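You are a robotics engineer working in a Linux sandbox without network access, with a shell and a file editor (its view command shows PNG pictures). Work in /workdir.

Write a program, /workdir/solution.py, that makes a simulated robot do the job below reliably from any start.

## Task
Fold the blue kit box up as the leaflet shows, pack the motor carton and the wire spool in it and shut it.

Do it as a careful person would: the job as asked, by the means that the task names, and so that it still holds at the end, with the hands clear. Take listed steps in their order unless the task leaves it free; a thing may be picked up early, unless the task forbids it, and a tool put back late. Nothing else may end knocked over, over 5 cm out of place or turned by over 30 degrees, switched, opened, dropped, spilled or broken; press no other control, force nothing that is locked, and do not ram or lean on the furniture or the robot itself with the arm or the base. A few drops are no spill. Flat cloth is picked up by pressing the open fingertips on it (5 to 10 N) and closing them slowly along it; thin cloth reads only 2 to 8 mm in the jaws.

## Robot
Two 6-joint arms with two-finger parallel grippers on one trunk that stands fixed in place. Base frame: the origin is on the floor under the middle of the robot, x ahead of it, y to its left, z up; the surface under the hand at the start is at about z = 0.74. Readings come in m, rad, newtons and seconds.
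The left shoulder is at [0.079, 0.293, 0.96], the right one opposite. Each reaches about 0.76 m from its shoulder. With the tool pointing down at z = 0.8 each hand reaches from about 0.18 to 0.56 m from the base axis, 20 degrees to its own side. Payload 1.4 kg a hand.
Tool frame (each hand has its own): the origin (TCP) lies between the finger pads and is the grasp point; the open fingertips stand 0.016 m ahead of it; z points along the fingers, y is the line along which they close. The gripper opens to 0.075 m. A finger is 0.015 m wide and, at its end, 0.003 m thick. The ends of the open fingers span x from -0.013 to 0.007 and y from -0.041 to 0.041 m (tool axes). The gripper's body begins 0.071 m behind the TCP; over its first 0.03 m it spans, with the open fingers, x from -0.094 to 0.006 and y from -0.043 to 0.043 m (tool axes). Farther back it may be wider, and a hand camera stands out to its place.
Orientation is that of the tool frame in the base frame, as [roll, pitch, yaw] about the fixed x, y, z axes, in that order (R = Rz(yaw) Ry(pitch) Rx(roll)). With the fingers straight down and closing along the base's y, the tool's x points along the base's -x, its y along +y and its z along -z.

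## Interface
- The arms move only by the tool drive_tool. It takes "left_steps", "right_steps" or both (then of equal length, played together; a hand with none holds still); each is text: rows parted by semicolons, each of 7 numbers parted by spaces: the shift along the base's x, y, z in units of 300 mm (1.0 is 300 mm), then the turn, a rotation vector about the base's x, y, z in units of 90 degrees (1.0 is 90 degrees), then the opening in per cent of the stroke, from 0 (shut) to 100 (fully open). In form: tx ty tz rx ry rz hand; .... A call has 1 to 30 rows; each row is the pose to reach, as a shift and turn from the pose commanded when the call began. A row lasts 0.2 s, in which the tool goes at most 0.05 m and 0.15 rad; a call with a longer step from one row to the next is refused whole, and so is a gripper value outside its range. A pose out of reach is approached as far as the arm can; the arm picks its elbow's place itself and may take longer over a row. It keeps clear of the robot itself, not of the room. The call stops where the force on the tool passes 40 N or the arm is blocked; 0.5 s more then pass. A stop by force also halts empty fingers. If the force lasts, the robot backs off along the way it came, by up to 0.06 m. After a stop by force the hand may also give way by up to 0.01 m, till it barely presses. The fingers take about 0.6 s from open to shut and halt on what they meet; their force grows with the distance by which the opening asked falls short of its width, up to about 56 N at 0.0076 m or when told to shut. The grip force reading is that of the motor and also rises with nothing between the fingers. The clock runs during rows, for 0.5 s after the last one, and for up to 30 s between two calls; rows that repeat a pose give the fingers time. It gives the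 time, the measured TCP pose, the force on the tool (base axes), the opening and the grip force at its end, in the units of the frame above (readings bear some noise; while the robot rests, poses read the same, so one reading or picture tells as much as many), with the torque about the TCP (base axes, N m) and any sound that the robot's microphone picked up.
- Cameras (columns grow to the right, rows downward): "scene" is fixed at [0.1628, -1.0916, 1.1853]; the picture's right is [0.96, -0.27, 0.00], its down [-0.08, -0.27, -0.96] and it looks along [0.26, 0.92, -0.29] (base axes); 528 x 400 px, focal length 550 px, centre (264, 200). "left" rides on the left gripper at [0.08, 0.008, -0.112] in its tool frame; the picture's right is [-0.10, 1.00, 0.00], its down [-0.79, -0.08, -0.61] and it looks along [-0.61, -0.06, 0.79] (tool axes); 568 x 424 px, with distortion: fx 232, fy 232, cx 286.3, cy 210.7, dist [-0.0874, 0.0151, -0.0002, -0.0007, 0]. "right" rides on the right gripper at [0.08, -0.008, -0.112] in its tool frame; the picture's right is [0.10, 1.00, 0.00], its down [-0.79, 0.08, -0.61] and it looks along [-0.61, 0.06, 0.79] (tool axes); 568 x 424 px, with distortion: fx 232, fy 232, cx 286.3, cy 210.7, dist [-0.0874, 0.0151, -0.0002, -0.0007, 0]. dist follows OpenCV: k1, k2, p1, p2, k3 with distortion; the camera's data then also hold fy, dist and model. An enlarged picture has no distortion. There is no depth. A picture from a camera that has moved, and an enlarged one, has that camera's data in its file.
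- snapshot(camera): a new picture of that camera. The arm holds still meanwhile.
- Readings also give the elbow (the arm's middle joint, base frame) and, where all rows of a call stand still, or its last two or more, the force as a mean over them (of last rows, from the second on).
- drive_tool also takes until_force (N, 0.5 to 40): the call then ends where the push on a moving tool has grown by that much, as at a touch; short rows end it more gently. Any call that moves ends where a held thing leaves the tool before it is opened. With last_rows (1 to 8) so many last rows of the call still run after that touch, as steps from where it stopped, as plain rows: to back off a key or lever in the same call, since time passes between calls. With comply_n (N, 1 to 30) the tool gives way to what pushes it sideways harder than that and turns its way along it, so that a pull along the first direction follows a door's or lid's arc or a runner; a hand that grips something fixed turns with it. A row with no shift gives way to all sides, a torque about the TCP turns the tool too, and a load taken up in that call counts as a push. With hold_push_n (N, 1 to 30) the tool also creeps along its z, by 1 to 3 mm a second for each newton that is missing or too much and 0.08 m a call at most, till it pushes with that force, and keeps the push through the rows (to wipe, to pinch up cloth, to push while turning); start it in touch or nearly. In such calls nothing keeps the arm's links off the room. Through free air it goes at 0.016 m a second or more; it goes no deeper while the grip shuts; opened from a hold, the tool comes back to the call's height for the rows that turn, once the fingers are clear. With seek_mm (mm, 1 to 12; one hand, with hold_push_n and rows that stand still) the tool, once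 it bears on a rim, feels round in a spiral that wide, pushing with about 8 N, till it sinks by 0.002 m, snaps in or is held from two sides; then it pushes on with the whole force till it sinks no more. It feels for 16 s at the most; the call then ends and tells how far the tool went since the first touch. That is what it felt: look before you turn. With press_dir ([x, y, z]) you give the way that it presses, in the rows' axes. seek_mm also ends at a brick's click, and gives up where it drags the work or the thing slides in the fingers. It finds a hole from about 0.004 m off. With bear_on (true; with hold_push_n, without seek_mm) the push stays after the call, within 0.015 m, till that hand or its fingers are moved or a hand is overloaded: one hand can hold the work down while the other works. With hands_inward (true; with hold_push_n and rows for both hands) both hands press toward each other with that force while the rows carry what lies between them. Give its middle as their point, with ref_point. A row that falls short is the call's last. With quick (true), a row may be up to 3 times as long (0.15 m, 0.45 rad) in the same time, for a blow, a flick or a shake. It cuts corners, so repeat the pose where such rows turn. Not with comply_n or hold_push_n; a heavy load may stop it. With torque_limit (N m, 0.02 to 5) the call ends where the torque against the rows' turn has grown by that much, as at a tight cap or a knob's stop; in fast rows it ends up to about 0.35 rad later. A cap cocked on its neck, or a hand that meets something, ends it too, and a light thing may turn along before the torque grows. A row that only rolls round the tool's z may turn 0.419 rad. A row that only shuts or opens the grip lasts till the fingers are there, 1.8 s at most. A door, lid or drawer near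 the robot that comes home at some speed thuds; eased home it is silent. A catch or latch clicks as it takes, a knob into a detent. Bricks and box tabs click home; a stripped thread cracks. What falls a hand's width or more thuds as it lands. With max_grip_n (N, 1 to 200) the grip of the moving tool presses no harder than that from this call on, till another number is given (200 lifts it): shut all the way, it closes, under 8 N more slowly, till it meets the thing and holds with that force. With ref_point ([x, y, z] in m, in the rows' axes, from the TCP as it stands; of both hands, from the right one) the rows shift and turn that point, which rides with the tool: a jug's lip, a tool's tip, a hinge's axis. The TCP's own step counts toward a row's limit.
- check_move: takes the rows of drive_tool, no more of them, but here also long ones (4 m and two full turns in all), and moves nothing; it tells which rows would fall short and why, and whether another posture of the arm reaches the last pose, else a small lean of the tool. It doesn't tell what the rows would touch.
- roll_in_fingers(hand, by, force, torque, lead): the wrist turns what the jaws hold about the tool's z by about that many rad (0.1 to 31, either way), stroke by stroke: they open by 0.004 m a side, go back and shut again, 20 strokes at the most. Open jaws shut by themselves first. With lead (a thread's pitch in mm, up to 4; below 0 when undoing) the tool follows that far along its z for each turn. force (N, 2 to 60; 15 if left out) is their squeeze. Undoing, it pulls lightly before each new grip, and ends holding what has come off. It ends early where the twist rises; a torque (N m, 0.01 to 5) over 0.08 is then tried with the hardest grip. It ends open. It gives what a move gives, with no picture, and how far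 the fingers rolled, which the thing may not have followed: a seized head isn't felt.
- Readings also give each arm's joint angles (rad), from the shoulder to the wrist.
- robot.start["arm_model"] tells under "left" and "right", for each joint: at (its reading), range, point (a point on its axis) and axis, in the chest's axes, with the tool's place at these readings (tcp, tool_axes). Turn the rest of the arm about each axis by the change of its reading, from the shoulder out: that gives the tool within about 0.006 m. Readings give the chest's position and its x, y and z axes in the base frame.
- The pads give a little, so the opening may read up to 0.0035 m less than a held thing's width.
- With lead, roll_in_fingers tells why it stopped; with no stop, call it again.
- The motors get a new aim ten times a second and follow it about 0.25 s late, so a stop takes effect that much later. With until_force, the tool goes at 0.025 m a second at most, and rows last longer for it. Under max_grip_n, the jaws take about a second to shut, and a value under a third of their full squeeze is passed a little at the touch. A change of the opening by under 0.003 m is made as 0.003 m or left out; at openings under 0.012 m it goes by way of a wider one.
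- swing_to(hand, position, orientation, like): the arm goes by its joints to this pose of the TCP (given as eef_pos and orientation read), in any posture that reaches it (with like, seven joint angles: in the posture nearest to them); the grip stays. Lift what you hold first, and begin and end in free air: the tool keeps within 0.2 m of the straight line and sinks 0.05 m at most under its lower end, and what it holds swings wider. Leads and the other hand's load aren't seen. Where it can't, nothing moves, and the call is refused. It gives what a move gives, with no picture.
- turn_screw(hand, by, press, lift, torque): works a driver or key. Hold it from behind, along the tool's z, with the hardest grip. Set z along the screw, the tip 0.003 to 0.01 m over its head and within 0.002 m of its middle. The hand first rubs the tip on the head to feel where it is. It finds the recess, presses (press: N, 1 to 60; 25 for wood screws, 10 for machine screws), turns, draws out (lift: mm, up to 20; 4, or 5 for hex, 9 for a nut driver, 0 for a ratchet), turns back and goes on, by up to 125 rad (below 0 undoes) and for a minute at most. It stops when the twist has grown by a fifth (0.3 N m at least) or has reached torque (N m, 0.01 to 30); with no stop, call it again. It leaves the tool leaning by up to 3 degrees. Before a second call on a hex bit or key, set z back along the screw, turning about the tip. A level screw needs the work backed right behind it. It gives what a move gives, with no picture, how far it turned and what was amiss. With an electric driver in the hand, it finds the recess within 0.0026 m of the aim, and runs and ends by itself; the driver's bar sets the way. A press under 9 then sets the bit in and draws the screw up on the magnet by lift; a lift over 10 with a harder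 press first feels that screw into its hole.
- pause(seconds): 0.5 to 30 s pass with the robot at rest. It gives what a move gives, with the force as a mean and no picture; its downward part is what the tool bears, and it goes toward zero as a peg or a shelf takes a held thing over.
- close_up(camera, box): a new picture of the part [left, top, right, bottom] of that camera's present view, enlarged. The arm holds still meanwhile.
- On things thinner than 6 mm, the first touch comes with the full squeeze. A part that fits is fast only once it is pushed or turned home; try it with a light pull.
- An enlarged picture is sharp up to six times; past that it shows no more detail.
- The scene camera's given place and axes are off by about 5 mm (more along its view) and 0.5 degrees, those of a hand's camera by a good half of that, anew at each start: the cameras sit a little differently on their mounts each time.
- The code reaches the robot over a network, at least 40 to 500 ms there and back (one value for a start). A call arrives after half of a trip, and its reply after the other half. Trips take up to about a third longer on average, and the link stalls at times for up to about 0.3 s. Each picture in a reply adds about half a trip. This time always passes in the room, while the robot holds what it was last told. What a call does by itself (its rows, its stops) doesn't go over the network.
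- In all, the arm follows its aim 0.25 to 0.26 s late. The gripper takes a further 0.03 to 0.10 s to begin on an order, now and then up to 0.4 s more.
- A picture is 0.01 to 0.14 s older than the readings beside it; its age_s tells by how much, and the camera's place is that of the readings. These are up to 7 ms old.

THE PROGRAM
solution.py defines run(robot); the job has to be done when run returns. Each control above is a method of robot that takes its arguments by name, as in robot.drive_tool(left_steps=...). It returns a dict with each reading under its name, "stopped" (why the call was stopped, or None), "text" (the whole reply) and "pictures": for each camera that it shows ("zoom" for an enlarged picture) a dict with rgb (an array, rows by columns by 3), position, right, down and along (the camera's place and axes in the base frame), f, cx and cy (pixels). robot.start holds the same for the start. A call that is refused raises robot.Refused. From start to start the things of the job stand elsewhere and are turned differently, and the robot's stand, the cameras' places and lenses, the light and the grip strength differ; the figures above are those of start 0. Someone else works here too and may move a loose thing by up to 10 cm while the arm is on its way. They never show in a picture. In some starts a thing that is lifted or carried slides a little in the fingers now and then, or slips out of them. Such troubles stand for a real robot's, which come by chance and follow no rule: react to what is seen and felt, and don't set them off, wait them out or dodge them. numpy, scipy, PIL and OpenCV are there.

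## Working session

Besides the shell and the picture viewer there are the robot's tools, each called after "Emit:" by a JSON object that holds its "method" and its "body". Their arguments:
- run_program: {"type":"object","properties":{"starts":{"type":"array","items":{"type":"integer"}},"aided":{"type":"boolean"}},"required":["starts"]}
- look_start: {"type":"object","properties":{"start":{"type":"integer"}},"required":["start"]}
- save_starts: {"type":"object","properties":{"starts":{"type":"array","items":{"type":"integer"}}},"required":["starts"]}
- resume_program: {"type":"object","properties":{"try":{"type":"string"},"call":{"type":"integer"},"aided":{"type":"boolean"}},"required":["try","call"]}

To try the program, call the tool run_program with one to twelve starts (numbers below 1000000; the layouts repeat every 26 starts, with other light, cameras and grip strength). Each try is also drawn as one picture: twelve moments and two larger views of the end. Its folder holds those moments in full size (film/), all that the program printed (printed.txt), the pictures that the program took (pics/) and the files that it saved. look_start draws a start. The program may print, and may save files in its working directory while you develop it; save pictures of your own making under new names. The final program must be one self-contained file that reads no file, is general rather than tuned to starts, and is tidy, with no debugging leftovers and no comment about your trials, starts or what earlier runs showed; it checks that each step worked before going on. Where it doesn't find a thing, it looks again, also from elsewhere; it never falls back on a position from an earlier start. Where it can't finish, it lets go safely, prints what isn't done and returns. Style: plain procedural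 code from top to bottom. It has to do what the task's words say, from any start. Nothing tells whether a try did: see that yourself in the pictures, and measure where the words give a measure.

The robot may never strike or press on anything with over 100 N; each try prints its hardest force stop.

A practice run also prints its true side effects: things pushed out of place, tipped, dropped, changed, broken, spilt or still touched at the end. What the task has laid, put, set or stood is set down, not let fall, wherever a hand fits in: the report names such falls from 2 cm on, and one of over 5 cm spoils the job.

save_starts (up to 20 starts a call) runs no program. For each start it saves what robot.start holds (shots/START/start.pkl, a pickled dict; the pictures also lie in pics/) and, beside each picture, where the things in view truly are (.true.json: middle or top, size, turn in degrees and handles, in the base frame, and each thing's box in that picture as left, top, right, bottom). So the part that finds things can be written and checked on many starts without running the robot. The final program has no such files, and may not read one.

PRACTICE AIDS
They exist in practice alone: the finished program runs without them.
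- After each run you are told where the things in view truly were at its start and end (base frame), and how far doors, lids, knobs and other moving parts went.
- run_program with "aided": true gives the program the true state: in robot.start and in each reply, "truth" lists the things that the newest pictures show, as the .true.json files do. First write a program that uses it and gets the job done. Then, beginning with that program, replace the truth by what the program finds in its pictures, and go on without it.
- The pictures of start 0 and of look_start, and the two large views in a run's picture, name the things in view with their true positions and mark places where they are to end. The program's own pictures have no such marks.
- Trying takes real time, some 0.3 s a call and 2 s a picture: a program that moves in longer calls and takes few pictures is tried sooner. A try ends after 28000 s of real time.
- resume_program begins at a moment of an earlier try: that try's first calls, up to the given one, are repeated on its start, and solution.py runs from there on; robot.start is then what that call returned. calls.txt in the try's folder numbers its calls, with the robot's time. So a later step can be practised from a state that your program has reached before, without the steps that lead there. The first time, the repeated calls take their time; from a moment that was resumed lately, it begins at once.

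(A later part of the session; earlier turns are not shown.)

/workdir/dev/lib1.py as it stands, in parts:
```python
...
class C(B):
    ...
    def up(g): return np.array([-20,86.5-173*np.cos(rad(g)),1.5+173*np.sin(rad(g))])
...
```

```bash
mkdir -p /workdir/src && cd /workdir/src && cat > a_head.py <<'EOF'
"""Fold the blue kit box, pack the motor carton and the wire spool in it, and shut it.

Lengths are in millimetres and angles in degrees; joint angles are in radians.
Box axes: u points from the front wall to the lid, v to the left of that, z up from the table.
A pose is (fingertip position, tool axes, jaw gap), in box axes unless it is said to be in base axes.
Folded card springs back to about six tenths of its fold, so most creases are folded too far first.
"""
from types import SimpleNamespace

import cv2
import numpy as np
from scipy.spatial.transform import Rotation

LEFT, RIGHT = 1, -1
HAND = {LEFT: "left", RIGHT: "right"}
U, V, Z = np.eye(3)
TABLE = 740.0
CARD = 3.0
TIP = 16.0 * Z
STROKE = 75.0
JOINTS = [0, 1, 3, 4, 5, 6]

S = SimpleNamespace()  # all that is known about the robot and the work


# ---------------------------------------------------------------- geometry

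def sin(degrees):
    return np.sin(np.radians(degrees))


def cos(degrees):
    return np.cos(np.radians(degrees))


def length(vector):
    return np.linalg.norm(vector, axis=-1)


def wrap(degrees):
    return (degrees + 180) % 360 - 180


def from_rotvec(vector):
    return cv2.Rodrigues(np.array(vector, float))[0]


def to_rotvec(matrix):
    return Rotation.from_matrix(matrix).as_rotvec()


def turn(axis, degrees):
    return from_rotvec(axis * np.radians(degrees))


def tool_axes(along, wedge):
    """The fingers point along the first vector; their wide side, opposite the camera, faces the second."""
    z = along / length(along)
    x = z * (wedge @ z) - wedge
    x /= length(x)
    return np.column_stack([x, np.cross(z, x), z])


def upright(wedge, lean=0, towards=0):
    """Fingers down, wide side to the heading `wedge`, then tipped by `lean` to point to the heading `towards`."""
    return turn(turn(Z, towards) @ V, -lean) @ tool_axes(-Z, turn(Z, wedge) @ U)


def shifted(pose, shift=(0, 0, 0), gap=None):
    return np.add(pose[0], shift), pose[1], pose[2] if gap is None else gap


def backed(pose, distance):
    return shifted(pose, -distance * pose[1][:, 2])


def swung(pose, rotation, pivot=(0, 0, 0)):
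    return pivot + rotation @ np.subtract(pose[0], pivot), rotation @ pose[1], pose[2]


def box_frame(place=None):
    x, y, heading = S.state[-3:] if place is None else place
    return turn(Z, heading), np.array([x, y, TABLE])


def to_base(pose, place=None):
    rotation, origin = box_frame(place)
    return origin + rotation @ pose[0], rotation @ pose[1], pose[2]


def to_box(pose):
    rotation, origin = box_frame()
    return rotation.T @ (pose[0] - origin), rotation.T @ pose[1], pose[2]


# ---------------------------------------------------------------- the blank

def make_panels():
    """Every panel with its parent, a point on its crease, the direction away from that, and its flat outline."""
    def mirrored(points):
        return [(u, -v) for u, v in points[::-1]]

    middle = {
        "base": (None, 0, 1, [(76.5, 86.5), (-76.5, 86.5)]),
        "front": ("base", -76.5, -1, [(-76.5, 88), (-120, 88)]),
        "top": ("front", -120, -1, [(-120, 84), (-126.3, 84)]),
        "inner": ("top", -126.3, -1, [(-126.3, 83.7), (-168, 81)]),
        "back": ("base", 76.5, 1, [(120, 86.5), (76.5, 86.5)]),
        "lid": ("back", 120, 1, [(263, 83), (120, 83)]),
        "flap": ("lid", 263, 1, [(297.5, 65.5), (263, 77.2)]),
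    }
    outlines = {
        "side": [(73.5, 86.5), (73.5, 129.9), (-73.5, 129.9), (-73.5, 86.5)],
        "front ear": [(-73.5, 90.1), (-73.5, 127.9), (-110, 127.9), (-129.6, 117.8), (-129.6, 90.1)],
        "back ear": [(123.7, 90.1), (123.7, 117.8), (104, 127.9), (73.5, 127.9), (73.5, 90.1)],
        "wing": [(255.5, 83), (242.6, 117), (164.5, 117), (152, 111), (141, 104), (133, 97.5), (128, 90.5), (126, 83)],
    }
    rows = [(name, parent, u * U, way * U, half + mirrored(half)) for name, (parent, u, way, half) in middle.items()]
    for side, word in HAND.items():
        creases = {"side": ("base", 86.5 * side * V, side * V), "front ear": (word + " side", -73.5 * U, -U),
                   "back ear": (word + " side", 73.5 * U, U), "wing": ("lid", 83 * side * V, side * V)}
        for name, points in outlines.items():
            rows.append((f"{word} {name}", *creases[name], points if side == LEFT else mirrored(points)))
    panels = {}
    for name, parent, point, away, outline in rows:
        outline = np.array(outline, float)
        edges = np.roll(outline, -1, 0) - outline
        normals = np.c_[edges[:, 1], -edges[:, 0]] / length(edges)[:, None]
        panels[name] = SimpleNamespace(
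            parent=parent, point=point, away=away, axis=np.cross(away, Z), outline=outline, normals=normals,
            offsets=(normals * outline).sum(1), chain=[name] + panels[parent].chain if parent else [])
    return panels


PANELS = make_panels()
SLOTS = [np.array([(-72.8, b), (-67.8, b), (-67.8, a), (-72.8, a)]) for a, b in ((29.3, 66.2), (-66.2, -29.3))]


def make_rim_samples():
    """Points along the rims of both faces of every panel: panel number, face, u, v and the rim's direction."""
    samples = []
    for number, (name, panel) in enumerate(PANELS.items()):
        for loop in [panel.outline] + (SLOTS if name == "base" else []):
            for a, b in zip(loop, np.roll(loop, -1, 0)):
                span = length(b - a)
                count = max(1, int((span - 2) / (4 if span > 50 else 2.4)))
                for i in range(count):
                    u, v = a + (b - a) / span * (1 + (span - 2) * (i + 0.5) / count)
                    on_tab = u < -167.5 and 27 < abs(v) < 68
                    samples += [] if on_tab else [[number, face, u, v, *(b - a) / span] for face in (1, -1)]
    return np.array(samples)


def make_face_samples():
    """Points spread over the panels: panel number, u and v."""
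    grid = np.mgrid[-165:300:14, -126:127:12].reshape(2, -1).T
    return np.vstack([np.insert(grid[(grid @ panel.normals.T < panel.offsets - 1).all(1)], 0, number, 1)
                      for number, panel in enumerate(PANELS.values())])


RIM_SAMPLES = make_rim_samples()
FACE_SAMPLES = make_face_samples()


def fold(angles):
    """The rotation and shift that take every panel from the flat blank to its place in box axes."""
    places = {"base": (np.eye(3), CARD / 2 * Z)}
    for name, panel in list(PANELS.items())[1:]:
        rotation, shift = places[panel.parent]
        bend = turn(panel.axis, angles[name])
        places[name] = rotation @ bend, shift + rotation @ (panel.point - bend @ panel.point)
    return places


def folded_points(angles, numbers, flat):
    """Flat points of the numbered panels in box axes, with the rotations of their panels."""
    rotations, shifts = (np.array(part)[numbers] for part in zip(*fold(angles).values()))
    return np.einsum("nij,nj->ni", rotations, flat) + shifts, rotations


def on_panel(name, angle, along, radius, toward, slant, gap=0, flip=False, others=None):
    """The pose that pinches a panel, folded by `angle`, at `radius` from its crease and `along` that crease.

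    At slant 0 the fingers come over the free edge; at slant 90 they lie along the crease and point `toward`.
    """
    panel = PANELS[name]
    rotation, shift = fold({**S.angles, **(others or {}), name: angle})[name]
    point = panel.point + radius * panel.away + along * np.abs(toward)
    fingers = toward * sin(slant) - panel.away * cos(slant)
    wedge = toward * cos(slant) + panel.away * sin(slant)
    return rotation @ point + shift, rotation @ tool_axes(fingers, -wedge if flip else wedge), gap


EOF
cat > b_arm.py <<'EOF'
# ---------------------------------------------------------------- the arms

# Errors of one arm: joint zeros (6), camera shift and turn (6), base shift and turn (6), sag of four joints (4).
ERROR_MEAN = np.r_[np.zeros(15), np.radians([0, -0.8, 0]), 0.001, 0.0005, 0.010, 0.014]
ERROR_SPREAD = np.r_[np.radians([0.8, 0.8, 1.0, 1.7, 1.7, 2.6]), 2.3, 2.3, 2.6, np.radians([0.3, 0.25, 0.2]),
                     7, 3, 2, np.radians([0.35, 0.4, 0.2]), 0.0004, 0.002, 0.004, 0.005]
ERRORS = {LEFT: slice(0, 22), RIGHT: slice(22, 44)}
BACKLASH = 0.0017


def reading(hand, name):
    return np.array(S.reply[f"{HAND[hand]}_{name}"])


def joints(hand):
    return reading(hand, "joint angles")[JOINTS]


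def jaw_gap(hand):
    return 1000 * float(reading(hand, "finger_gap"))


def read_pose(hand):
    return 1000 * reading(hand, "eef_pos"), Rotation.from_euler("xyz", reading(hand, "orientation")).as_matrix()


def camera_frame(picture):
    axes = np.column_stack([picture["right"], picture["down"], picture["along"]])
    return Rotation.from_matrix(axes).as_matrix(), 1000 * np.array(picture["position"])


def begin(robot):
    """Set up the knowledge from the robot's first reply."""
    S.robot, S.reply, S.arm = robot, robot.start, {}
    chest, chest_axes = np.array(S.reply["chest position"]), np.array(S.reply["chest axes"]).T
    for hand, word in HAND.items():
        model = S.reply["arm_model"][word]
        position, axes = read_pose(hand)
        camera_axes, camera = camera_frame(S.reply["pictures"][word])
        joint_axes = np.array(model["axis"])[JOINTS] @ chest_axes.T
        S.arm[hand] = SimpleNamespace(
            at=np.array(model["at"])[JOINTS], limits=np.array(model["range"])[JOINTS].T,
            points=1000 * (np.array(model["point"])[JOINTS] @ chest_axes.T + chest),
            axes=joint_axes / length(joint_axes)[:, None], tcp=position, tool=axes,
            camera=axes.T @ (camera - position), camera_axes=axes.T @ camera_axes,
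            command=(position, axes, STROKE), bias=np.zeros(3), play=0.0)
    S.state = np.r_[ERROR_MEAN, ERROR_MEAN, 420, 0, 0]
    S.covariance = np.diag(np.r_[ERROR_SPREAD, ERROR_SPREAD, 0, 0, 0] ** 2)
    S.angles = {name: 0.0 for name in PANELS}
    S.items, S.clicks = {}, 0


def forward(hand, q):
    """The TCP, the tool axes, and the points and axes of the joints for these joint angles."""
    arm = S.arm[hand]
    rotation, shift, points, axes = np.eye(3), np.zeros(3), [], []
    for point, axis, change in zip(arm.points, arm.axes, q - arm.at):
        points.append(rotation @ point + shift)
        axes.append(rotation @ axis)
        rotation = rotation @ from_rotvec(axis * change)
        shift = points[-1] - rotation @ point
    return rotation @ arm.tcp + shift, rotation @ arm.tool, np.array(points), np.array(axes)


def inverse(hand, position, axes, q=None):
    """Joint angles for a TCP pose, and how far they stay from their limits (negative: out of reach)."""
    arm = S.arm[hand]
    if q is None:
        out = position - arm.points[0]
        heading = np.arctan2(out[1], out[0])
        roll = np.radians(wrap(np.degrees(np.arctan2(-axes[1, 0], -axes[0, 0]) - heading)))
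        q = np.array([-heading, 0.6, 1.5, 0.8, 1.57, np.clip(roll, -1.8, 1.8)])
    for _ in range(40):
        now, now_axes, points, joint_axes = forward(hand, q)
        error = np.r_[position - now, 200 * to_rotvec(axes @ now_axes.T)]
        if length(error) < 0.05:
            return q, np.min([q - arm.limits[0], arm.limits[1] - q])
        jacobian = np.vstack([np.cross(joint_axes, now - points).T, 200 * joint_axes.T])
        change = jacobian.T @ np.linalg.solve(jacobian @ jacobian.T + 10 * np.eye(6), error)
        q = np.clip(q + change * min(1, 0.4 / np.abs(change).max()), *arm.limits)
    return q, -length(error) / 100


def reach_margin(hand, base_pose):
    return inverse(hand, base_pose[0] - base_pose[1] @ TIP, base_pose[1])[1]


def pose_error(hand, q, errors):
    """The shift and the turn that lead from the tool's read pose to its true one."""
    arm = S.arm[hand]
    position, axes, points, joint_axes = forward(hand, q)
    centres = np.array([points[1:3].mean(0), points[2:4].mean(0), points[4], points[5] + 40 * axes[:, 2]])
    weights = np.outer([0.0118, 0.0098, 0.0059, 0.0069], -Z)
    load = [joint_axes[j] @ np.cross(centres[j - 1:] - points[j], weights[j - 1:]).sum(0) for j in range(1, 5)]
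    bent, bent_axes = forward(hand, q + errors[:6] + np.r_[arm.play, errors[18:] * load, 0])[:2]
    tilt = from_rotvec(errors[15:18])
    return tilt @ (bent - arm.points[0]) + arm.points[0] + errors[12:15] - position, tilt @ bent_axes @ axes.T


def fingertip(hand):
    """The true pose of a hand."""
    position, axes = read_pose(hand)
    shift, rotation = pose_error(hand, joints(hand), S.state[ERRORS[hand]])
    return to_box((position + shift + rotation @ axes @ TIP, rotation @ axes, jaw_gap(hand)))


def motor_pose(hand, pose, q=None):
    """The TCP pose to command so that the hand truly takes this pose, and the joint angles there."""
    tip, axes, gap = to_base(pose)
    shift, rotation = np.zeros(3), np.eye(3)
    for _ in range(2):
        q = inverse(hand, tip - axes @ TIP - shift, rotation.T @ axes, q)[0]
        shift, rotation = pose_error(hand, q, S.state[ERRORS[hand]])
    return (tip - axes @ TIP - shift, rotation.T @ axes, gap), q


def make_rows(start, targets, step):
    rows = []
    for position, axes, gap in targets:
        rotvec = to_rotvec(axes @ start[1].T)
        count = int(max(length(position - start[0]) / step, length(rotvec) / 0.135)) + 1
        rows += [(start[0] + (position - start[0]) * t, from_rotvec(rotvec * t) @ start[1],
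                  start[2] + (gap - start[2]) * t) for t in np.arange(1, count + 1) / count]
        start = rows[-1]
    return rows


def row_text(start, row):
    numbers = np.r_[(row[0] - start[0]) / 300, to_rotvec(row[1] @ start[1].T) / (np.pi / 2),
                    np.clip(100 * row[2] / STROKE, 0, 100)]
    return " ".join(f"{number:.5f}" for number in numbers)


def drive(targets, step=30, dwell=0, **options):
    """Run hands through TCP poses, given as {hand: [pose, ...]}; False if the motion was cut short."""
    rows = {hand: make_rows(S.arm[hand].command, poses, step) for hand, poses in targets.items()}
    count = max(len(part) for part in rows.values()) + round(dwell / 0.2)
    for first in range(0, count, 30):
        before = {hand: (arm.command, joints(hand)[0]) for hand, arm in S.arm.items()}
        steps = {}
        for hand, part in rows.items():
            chunk = [part[min(i, len(part) - 1)] for i in range(first, min(first + 30, count))]
            steps[HAND[hand] + "_steps"] = ";".join(row_text(S.arm[hand].command, row) for row in chunk)
            S.arm[hand].command = chunk[-1]
        S.reply = S.robot.drive_tool(**steps, **options)
        S.clicks += sum(line.count("click") for line in S.reply["text"].splitlines() if line.startswith("heard"))
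        complete = True
        for hand, arm in S.arm.items():
            arm.play = np.clip(arm.play - joints(hand)[0] + before[hand][1], -BACKLASH, BACKLASH)
            short = f"{HAND[hand]} hand out of reach" in S.reply["text"]
            if S.reply["stopped"] or short and length(read_pose(hand)[0] - arm.command[0]) > 10:
                arm.command, complete = (*read_pose(hand), arm.command[2]), False
        if not complete:
            # A stop takes the push off both hands, so a hand that holds the work down has to press again.
            idle = {hand: [before[hand][0]] for hand in HAND if hand not in rows}
            if S.reply["stopped"] and idle:
                drive({**idle, **{hand: [S.arm[hand].command] for hand in rows}})
            return False
    return True


def move_together(paths, **options):
    targets = {}
    for hand, poses in paths.items():
        q, targets[hand] = joints(hand), []
        for pose in poses:
            target, q = motor_pose(hand, pose, q)
            targets[hand].append(shifted(target, S.arm[hand].bias))
    return drive(targets, **options)


def move(hand, *poses, **options):
    return move_together({hand: poses}, **options)


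def correct(hand, pose, axes=(1, 1, 1), gain=0.9, limit=20):
    """Lead the hand's commands by what it trails behind this pose; gives the error that was found."""
    arm = S.arm[hand]
    error = (pose[0] - fingertip(hand)[0]) * axes
    arm.bias = arm.bias + gain * box_frame()[0] @ error
    arm.bias *= limit / max(limit, length(arm.bias))
    return length(error)


def relax(hand):
    S.arm[hand].bias = np.zeros(3)


def settle(hand, pose, within=2.0, axes=(1, 1, 1), limit=20, **options):
    """Move to a pose and correct for the soft joints until the hand is there."""
    for _ in range(4):
        move(hand, pose, **options)
        if length((pose[0] - fingertip(hand)[0]) * axes) < within:
            return True
        correct(hand, pose, axes, limit=limit)
    return False


def travel(hand, pose, **options):
    """Go through free air by the joints, so that the wrist turns the way it can."""
    arm = S.arm[hand]
    relax(hand)
    target, goal = motor_pose(hand, pose)
    start, height = joints(hand), read_pose(hand)[0][2]
    way = []
    for t in np.linspace(0, 1, int(np.abs(goal - start).max() / 0.35) + 2)[1:-1]:
        position, axes = forward(hand, start + (goal - start) * t)[:2]
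        way.append(([*position[:2], height + (target[0][2] - height) * t], axes, pose[2]))
    if not drive({hand: [shifted(row) for row in way] + [target]}, step=40, **options):
        return False
    # More lag than friction explains means that the record of the commanded pose has drifted.
    position, axes = read_pose(hand)
    lag, twist = position - arm.command[0], to_rotvec(axes @ arm.command[1].T)
    arm.command = (arm.command[0] + lag * max(0, 1 - 9 / (length(lag) + 1e-9)),
                   from_rotvec(twist * max(0, 1 - 0.025 / (length(twist) + 1e-9))) @ arm.command[1], pose[2])
    return True


def set_jaws(hand, gap, dwell=0.6, **options):
    return drive({hand: [shifted(S.arm[hand].command, gap=gap)]}, dwell=dwell, **options)


def wait(hand, seconds):
    drive({hand: [S.arm[hand].command]}, dwell=seconds)


def park(hand):
    if length(read_pose(hand)[0] - [330, 300 * hand, 905]) > 25:
        travel(hand, to_box((np.array([330, 300 * hand, 890]), upright(0), 0)))


def press(hand, point, axes, depth):
    """Bear on a point with the shut fingertips; the soft arm turns each millimetre of depth into half a newton."""
    pose = (np.array(point, float), axes, 0)
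    travel(hand, shifted(pose, 75 * Z))
    move(hand, shifted(pose, 9 * Z))
    for share in (0.25, 0.6, 1):
        correct(hand, pose, (1, 1, 0), 1.1)
        move(hand, shifted(pose, -share * depth * Z), step=12)


def rise(hand, height=85):
    """Take the load off a hand, then lift it straight up."""
    relax(hand)
    pose = shifted(fingertip(hand), gap=S.arm[hand].command[2])
    move(hand, shifted(pose, 4 * Z), shifted(pose, max(10, height - pose[0][2]) * Z), step=20)


EOF
cat > c_see.py <<'EOF'
# ---------------------------------------------------------------- seeing

def project(picture, points):
    """Pixels of points given in the camera's axes."""
    x, y = (points[..., i] / np.maximum(points[..., 2], 1) for i in range(2))
    k1, k2, p1, p2 = picture["dist"][:4]
    square = np.minimum(x * x + y * y, 4)
    radial = 1 + k1 * square + k2 * square * square
    x, y = (x * radial + 2 * p1 * x * y + p2 * (square + 2 * x * x),
            y * radial + 2 * p2 * x * y + p1 * (square + 2 * y * y))
    return np.stack([picture["cx"] + picture["f"] * x, picture["cy"] + picture["f"] * y], -1) - 0.5


def rays(picture, pixels):
    flat = (np.asarray(pixels, float) + 0.5 - [picture["cx"], picture["cy"]]) / picture["f"]
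    flat = cv2.undistortPointsIter(flat.reshape(-1, 1, 2), np.eye(3), np.array(picture["dist"], float),
                                   None, None, (cv2.TERM_CRITERIA_COUNT, 12, 0))
    return np.insert(flat.reshape(-1, 2), 2, 1, 1)


def sample(image, pixels, outside=0):
    pixels = pixels.astype("f4")
    return cv2.remap(image, pixels[..., 0], pixels[..., 1], cv2.INTER_LINEAR, borderValue=outside)


def hand_hulls(gap):
    """Convex pieces of a gripper in tool axes, each given by sections of (z, least x, most x, least y, most y)."""
    pieces = [[(z, -95, 9, -45, 45) for z in (-58, -85)], [(z, -75, -14, -30, 30) for z in (-80, -200)]]
    for side in (1, -1):
        inner = side * gap / 2
        finger = [(z, x, 7, inner, inner + side * thick) for z, x, thick in
                  ((17, -8, 3), (-10, -34, 7), (-45, -70, 24), (-66, -95, 25))]
        pieces += [finger[i:i + 2] for i in range(3)]
    return [np.array([(x, y, z) for z, *span in piece for x in span[:2] for y in span[2:]]) for piece in pieces]


def camera_pose(hand, picture, errors):
    """The true axes and place of the camera that took a picture, in base axes."""
    arm = S.arm[hand]
    axes, place = camera_frame(picture)
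    tool = axes @ arm.camera_axes.T
    shift, rotation = pose_error(hand, joints(hand), errors)
    mounted = rotation @ tool @ from_rotvec(errors[9:12])
    return (mounted @ arm.camera_axes,
            place - tool @ arm.camera + shift + rotation @ tool @ errors[6:9] + mounted @ arm.camera)


def take_picture(hand):
    """A picture with its measures of blue and the mask of what the two grippers hide."""
    picture = dict(S.robot.snapshot(camera=HAND[hand])["pictures"][HAND[hand]])
    rgb = picture["rgb"].astype("f4")
    blue = rgb @ np.float32([-0.25, -0.75, 1])
    picture["blue"] = cv2.GaussianBlur(blue, (0, 0), 0.6)
    picture["share"] = cv2.GaussianBlur(blue, (0, 0), 0.8) / (cv2.GaussianBlur(rgb[..., 2], (0, 0), 0.8) + 12)
    picture["hidden"] = hidden = np.zeros(blue.shape, "f4")
    axes, place = camera_pose(hand, picture, S.state[ERRORS[hand]])
    for other in HAND:
        tip, tool, gap = to_base(fingertip(other))
        for hull in hand_hulls(gap):
            points = (hull[:, None] + (hull - hull[:, None]) * np.linspace(0, 1, 5)[:, None, None, None]).reshape(-1, 3)
            points = ((points - TIP) @ tool.T + tip - place) @ axes
            points = points[(points[:, 2] > 10) & (length(points[:, :2]) < 2 * points[:, 2])]
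            if len(points) > 2:
                outline = cv2.convexHull(np.round(project(picture, points)).astype(np.int32))
                cv2.fillPoly(hidden, [outline], 1)
                cv2.polylines(hidden, [outline], True, 1, 8)
    return picture


def box_in_camera(hand, picture, state):
    axes, place = camera_pose(hand, picture, state[ERRORS[hand]])
    rotation, origin = box_frame(state[-3:])
    return axes.T @ rotation, axes.T @ (origin - place)


def cast(angles, origin, directions):
    """The panel that each ray meets first, and whether it meets one of its printed faces."""
    nearest, number = np.full(len(directions), np.inf), np.full(len(directions), -1)
    on_face = np.zeros(len(directions), bool)
    for i, (panel, (rotation, shift)) in enumerate(zip(PANELS.values(), fold(angles).values())):
        start, way = rotation.T @ (origin - shift), directions @ rotation
        normals = np.vstack([Z, -Z, np.insert(panel.normals, 2, 0, 1)])
        slope = way @ normals.T + 1e-12
        depth = (np.r_[CARD / 2, CARD / 2, panel.offsets] - normals @ start) / slope
        entries = np.where(slope < 0, depth, -np.inf)
        entry = entries.max(1)
        hit = (entry > 0) & (entry < np.minimum(nearest, np.where(slope > 0, depth, np.inf).min(1)))
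        face = entries.argmax(1) < 2
        for slot in [] if panel.parent else SLOTS:
            spot = (start + way * entry[:, None])[:, :2]
            face &= ~((spot > slot.min(0)) & (spot < slot.max(0))).all(1)
        nearest[hit], number[hit], on_face[hit] = entry[hit], i, face[hit]
    return number, on_face


def visible_rims(picture, rotation, shift, angles, chosen=slice(None)):
    """Rim points where blue should meet something else: their place, pixel, outward direction and panel."""
    samples = RIM_SAMPLES[chosen]
    numbers, faces = samples[:, 0].astype(int), samples[:, 1:2]
    points, axes = folded_points(angles, numbers, np.c_[samples[:, 2:4], faces * CARD / 2])
    eye, seen = -rotation.T @ shift, points @ rotation.T + shift
    pixels = project(picture, seen)
    facing = ((eye - points) * axes[:, :, 2] * faces).sum(1) > 0.12 * length(seen)
    keep = (facing & (length(seen[:, :2]) < 1.9 * seen[:, 2]) & (pixels > 3).all(1)
            & (pixels < np.array(picture["blue"].shape[::-1]) - 4).all(1))
    points, pixels, numbers, faces = points[keep], pixels[keep], numbers[keep], faces[keep]
    if not keep.any():
        return points, pixels, pixels, numbers
    rims = np.einsum("nij,nj->ni", axes[keep, :, :2], samples[keep, 4:])
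    along = project(picture, (points + rims) @ rotation.T + shift) - pixels
    outward = along[:, ::-1] * [-1, 1] * faces / (length(along)[:, None] + 1e-9)
    probes = np.vstack([pixels + distance * outward for distance in (-1.2, 0.6, 1.6)])
    met, on_face = (part.reshape(3, -1) for part in cast(angles, eye, rays(picture, probes) @ rotation))
    keep = (met[0] == numbers) & on_face[0] & ~on_face[1:].any(0) & (sample(picture["hidden"], pixels[None])[0] == 0)
    return points[keep], pixels[keep], outward[keep], numbers[keep]


def find_rims(picture, pixels, outward, reach):
    """How far outward from each pixel the blue really ends, and whether such an edge was found."""
    steps = np.arange(-reach - 2, reach + 2.1, 0.5)
    lines = pixels[:, None] + steps[:, None] * outward[:, None]
    blue, share = sample(picture["blue"], lines), sample(picture["share"], lines)
    hidden = sample(picture["hidden"], lines, 1)
    drop, inside = blue[:, 2:-6] - blue[:, 6:-2], share[:, :-8]
    good = (inside > 0.2) & (np.minimum(share[:, 8:], share[:, 6:-2]) < 0.6 * inside) & (drop > 4)
    good &= (hidden[:, 8:] + hidden[:, :-8] == 0) & (drop >= np.roll(drop, 1, 1)) & (drop > np.roll(drop, -1, 1))
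    score = good * np.minimum(drop / np.maximum(blue[:, :-8], 8), 0.7) / (1 + (steps[4:-4] / reach) ** 2)
    row, best = np.arange(len(pixels)), score[:, 1:-1].argmax(1) + 1
    before, peak, after = (drop[row, best + i] for i in (-1, 0, 1))
    offset = 0.25 * (after - before) / np.maximum(2 * peak - before - after, 1e-3)
    return steps[4:-4][best] + np.clip(offset, -0.5, 0.5), score[row, best] > 0.1


def fit_box(picture, rotation, shift, angles, spread, free, reaches):
    """Fit the box's pose in the camera, and the angles of the `free` panels, to the rims in a picture.

    `spread` is the covariance of the pose beforehand; `free` gives the spread of each angle.
    """
    angles, change = dict(angles), np.zeros(6 + len(free))
    prior = np.diag(np.r_[np.zeros(6), 1 / np.radians(list(free.values())) ** 2])
    prior[:6, :6] = np.linalg.inv(spread)
    for reach in reaches:
        points, pixels, outward, numbers = visible_rims(picture, rotation, shift, angles)
        if len(points) < 20:
            return SimpleNamespace(count=0, quality=0)
        offsets, found = find_rims(picture, pixels, outward, reach)
        slope = np.stack([((project(picture, (points + axis) @ rotation.T + shift) - pixels) * outward).sum(1)
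                          for axis in (U, V, Z)], 1)
        columns, places = [slope, np.cross(points, slope)], fold(angles)
        for name in free:
            panel, (axes, origin) = PANELS[name], places[name]
            carried = np.array([name in other.chain for other in PANELS.values()])[numbers]
            motion = np.cross(axes @ panel.axis, points - axes @ panel.point - origin)
            columns.append((carried * (motion * slope).sum(1))[:, None])
        jacobian, step = np.hstack(columns), np.zeros(len(change))
        for i in range(6):
            misfit = (offsets - jacobian @ step) / max(0.7, 0.5 * reach * 0.7 ** i)
            weights = found / ((1 + misfit ** 2) * max(1, reach / 3)) ** 2
            information = jacobian.T @ (jacobian * weights[:, None]) + prior
            step = np.linalg.solve(information, jacobian.T @ (weights * offsets) - prior @ change)
        rotation, shift, change = rotation @ from_rotvec(step[3:6]), shift + rotation @ step[:3], change + step
        angles.update({name: angles[name] + np.degrees(bend) for name, bend in zip(free, step[6:])})
    matched = found & (np.abs(offsets - jacobian @ step) < 1.2)
    return SimpleNamespace(rotation=rotation, shift=shift, angles=angles, change=change[:6], count=matched.sum(),
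                           quality=matched.mean(), spread=np.linalg.inv(information)[:6, :6])


def scan_angle(picture, fit, name):
    """The angle at which a panel, with all that hangs on it, matches the picture best."""
    chosen = np.array([name in panel.chain for panel in PANELS.values()])[RIM_SAMPLES[:, 0].astype(int)]
    tried, scores = np.arange(-6, 115, 3.0), []
    for angle in tried:
        _, pixels, outward, _ = visible_rims(picture, fit.rotation, fit.shift, {**fit.angles, name: angle}, chosen)
        found = find_rims(picture, pixels, outward, 3)[1] if len(pixels) else np.zeros(0)
        scores.append(np.sum(found - 0.4) - 0.03 * abs(angle - S.angles[name]))
    return tried[np.argmax(scores)]


def search_box(hand, picture, distance, angle):
    """The place within this distance and angle of the expected one at which the box covers the most blue."""
    points = folded_points(S.angles, FACE_SAMPLES[:, 0], np.insert(FACE_SAMPLES[:, 1:], 2, 0, 1))[0]
    axes, eye = camera_pose(hand, picture, S.state[ERRORS[hand]])
    blue = np.where(picture["hidden"] > 0, 0.4, picture["share"] > 0.2).astype("f4")
    best = S.state[-3:]
    for step, part in ((16, 3), (4, 1)):
        grid = np.mgrid[-distance:distance + 1:step, -distance:distance + 1:step, :1].reshape(3, -1).T
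        candidates = []
        for heading in best[2] + np.arange(-angle, angle + 0.1, step / 2.5):
            rotation, origin = box_frame([*best[:2], heading])
            seen = ((points[::part] @ rotation.T + origin - eye) @ axes + (grid @ axes)[:, None]).astype("f4")
            scores = sample(blue, project(picture, seen), 0.4).mean(1)
            candidates.append((scores.max(), *(origin + grid[scores.argmax()])[:2], heading))
        best, distance, angle = np.array(max(candidates)[1:]), 20, 8
    return best


def match_box(hand, picture, place, moved, unknown):
    """Fit the box to a picture, starting from a place; gives the fit and the filter's state after it."""
    state, covariance = np.r_[S.state[:-3], place], S.covariance.copy()
    covariance[-3:, -3:] += np.diag([moved, moved, moved / 2.5]) ** 2
    rotation, shift = box_in_camera(hand, picture, state)
    jacobian = np.zeros((6, len(state)))
    for i in np.r_[ERRORS[hand], -3:0]:
        moved_rotation, moved_shift = box_in_camera(hand, picture, state + 1e-4 * (np.arange(47) == i % 47))
        jacobian[:, i] = np.r_[rotation.T @ (moved_shift - shift), to_rotvec(rotation.T @ moved_rotation)] / 1e-4
    spread = jacobian @ covariance @ jacobian.T + np.diag([0.6, 0.6, 0.45, 0.0025, 0.0025, 0.0025]) ** 2
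    free = {name: 8 if abs(angle) > 3 else 2 for name, angle in list(S.angles.items())[1:]}
    fit = fit_box(picture, rotation, shift, S.angles, spread, free, (24, 16, 10, 6, 4, 3, 2))
    if fit.count and unknown:
        for name in unknown:
            fit.angles[name] = scan_angle(picture, fit, name)
        guess, change = fit.angles, fit.change
        fit = fit_box(picture, fit.rotation, fit.shift, guess, spread, free, (6, 4, 3, 2))
        fit.change = change + getattr(fit, "change", 0)
    if fit.count:
        gain = covariance @ jacobian.T @ np.linalg.inv(spread)
        fit.state, fit.covariance = state + gain @ fit.change, covariance - gain @ (spread - fit.spread) @ gain.T
        fit.surprise = fit.change @ np.linalg.solve(spread, fit.change)
    return fit


def trusted(fit):
    return fit.count > 60 and fit.quality > 0.5 and fit.surprise < 40


def look(hand, *unknown, moved=10, distance=130, angle=45):
    """Find the box in this hand's picture; that also refines the arm's errors and the panels' angles."""
    picture = take_picture(hand)
    fit = match_box(hand, picture, S.state[-3:], moved, unknown)
    if not trusted(fit):
        fit = match_box(hand, picture, search_box(hand, picture, distance, angle), 25, unknown)
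    if trusted(fit):
        S.state, S.covariance, S.angles = fit.state, fit.covariance, fit.angles
    return trusted(fit)


EOF
```

```text
(no output)
```

```bash
cd /workdir; ls; ls src dev | head -120; wc -l src/*; nproc; free -g
```

```text
dev
pics
runs
shots
solution.py
src
start0
dev:
cal1.py
cal2.py
cal3.py
e1.py
e10.py
e11.py
e12.py
e13.py
e14.py
e15.py
e16.py
e17.py
e18.py
e19.py
e2.py
e20.py
e21.py
e22.py
e23.py
e24.py
e25.py
e26.py
e27.py
e28.py
e29.py
e3.py
e30.py
e31.py
e32.py
e33.py
e34.py
e35.py
e36.py
e37.py
e38.py
e39.py
e4.py
e40.py
e41.py
e42.py
e43.py
e44.py
e45.py
e46.py
e47.py
e48.py
e5.py
e6.py
e7.py
e8.py
e9.py
kin.py
lg.sh
lib0.py
lib1.py
mk.sh
mont.py
off.py
r1.py
r2.py
vis.py

src:
a_head.py
b_arm.py
c_see.py
  193 src/a_head.py
  248 src/b_arm.py
  236 src/c_see.py
  677 total
2
               total        used        free      shared  buff/cache   available
Mem:               3           0           3           0           0           3
Swap:              0           0           0
```

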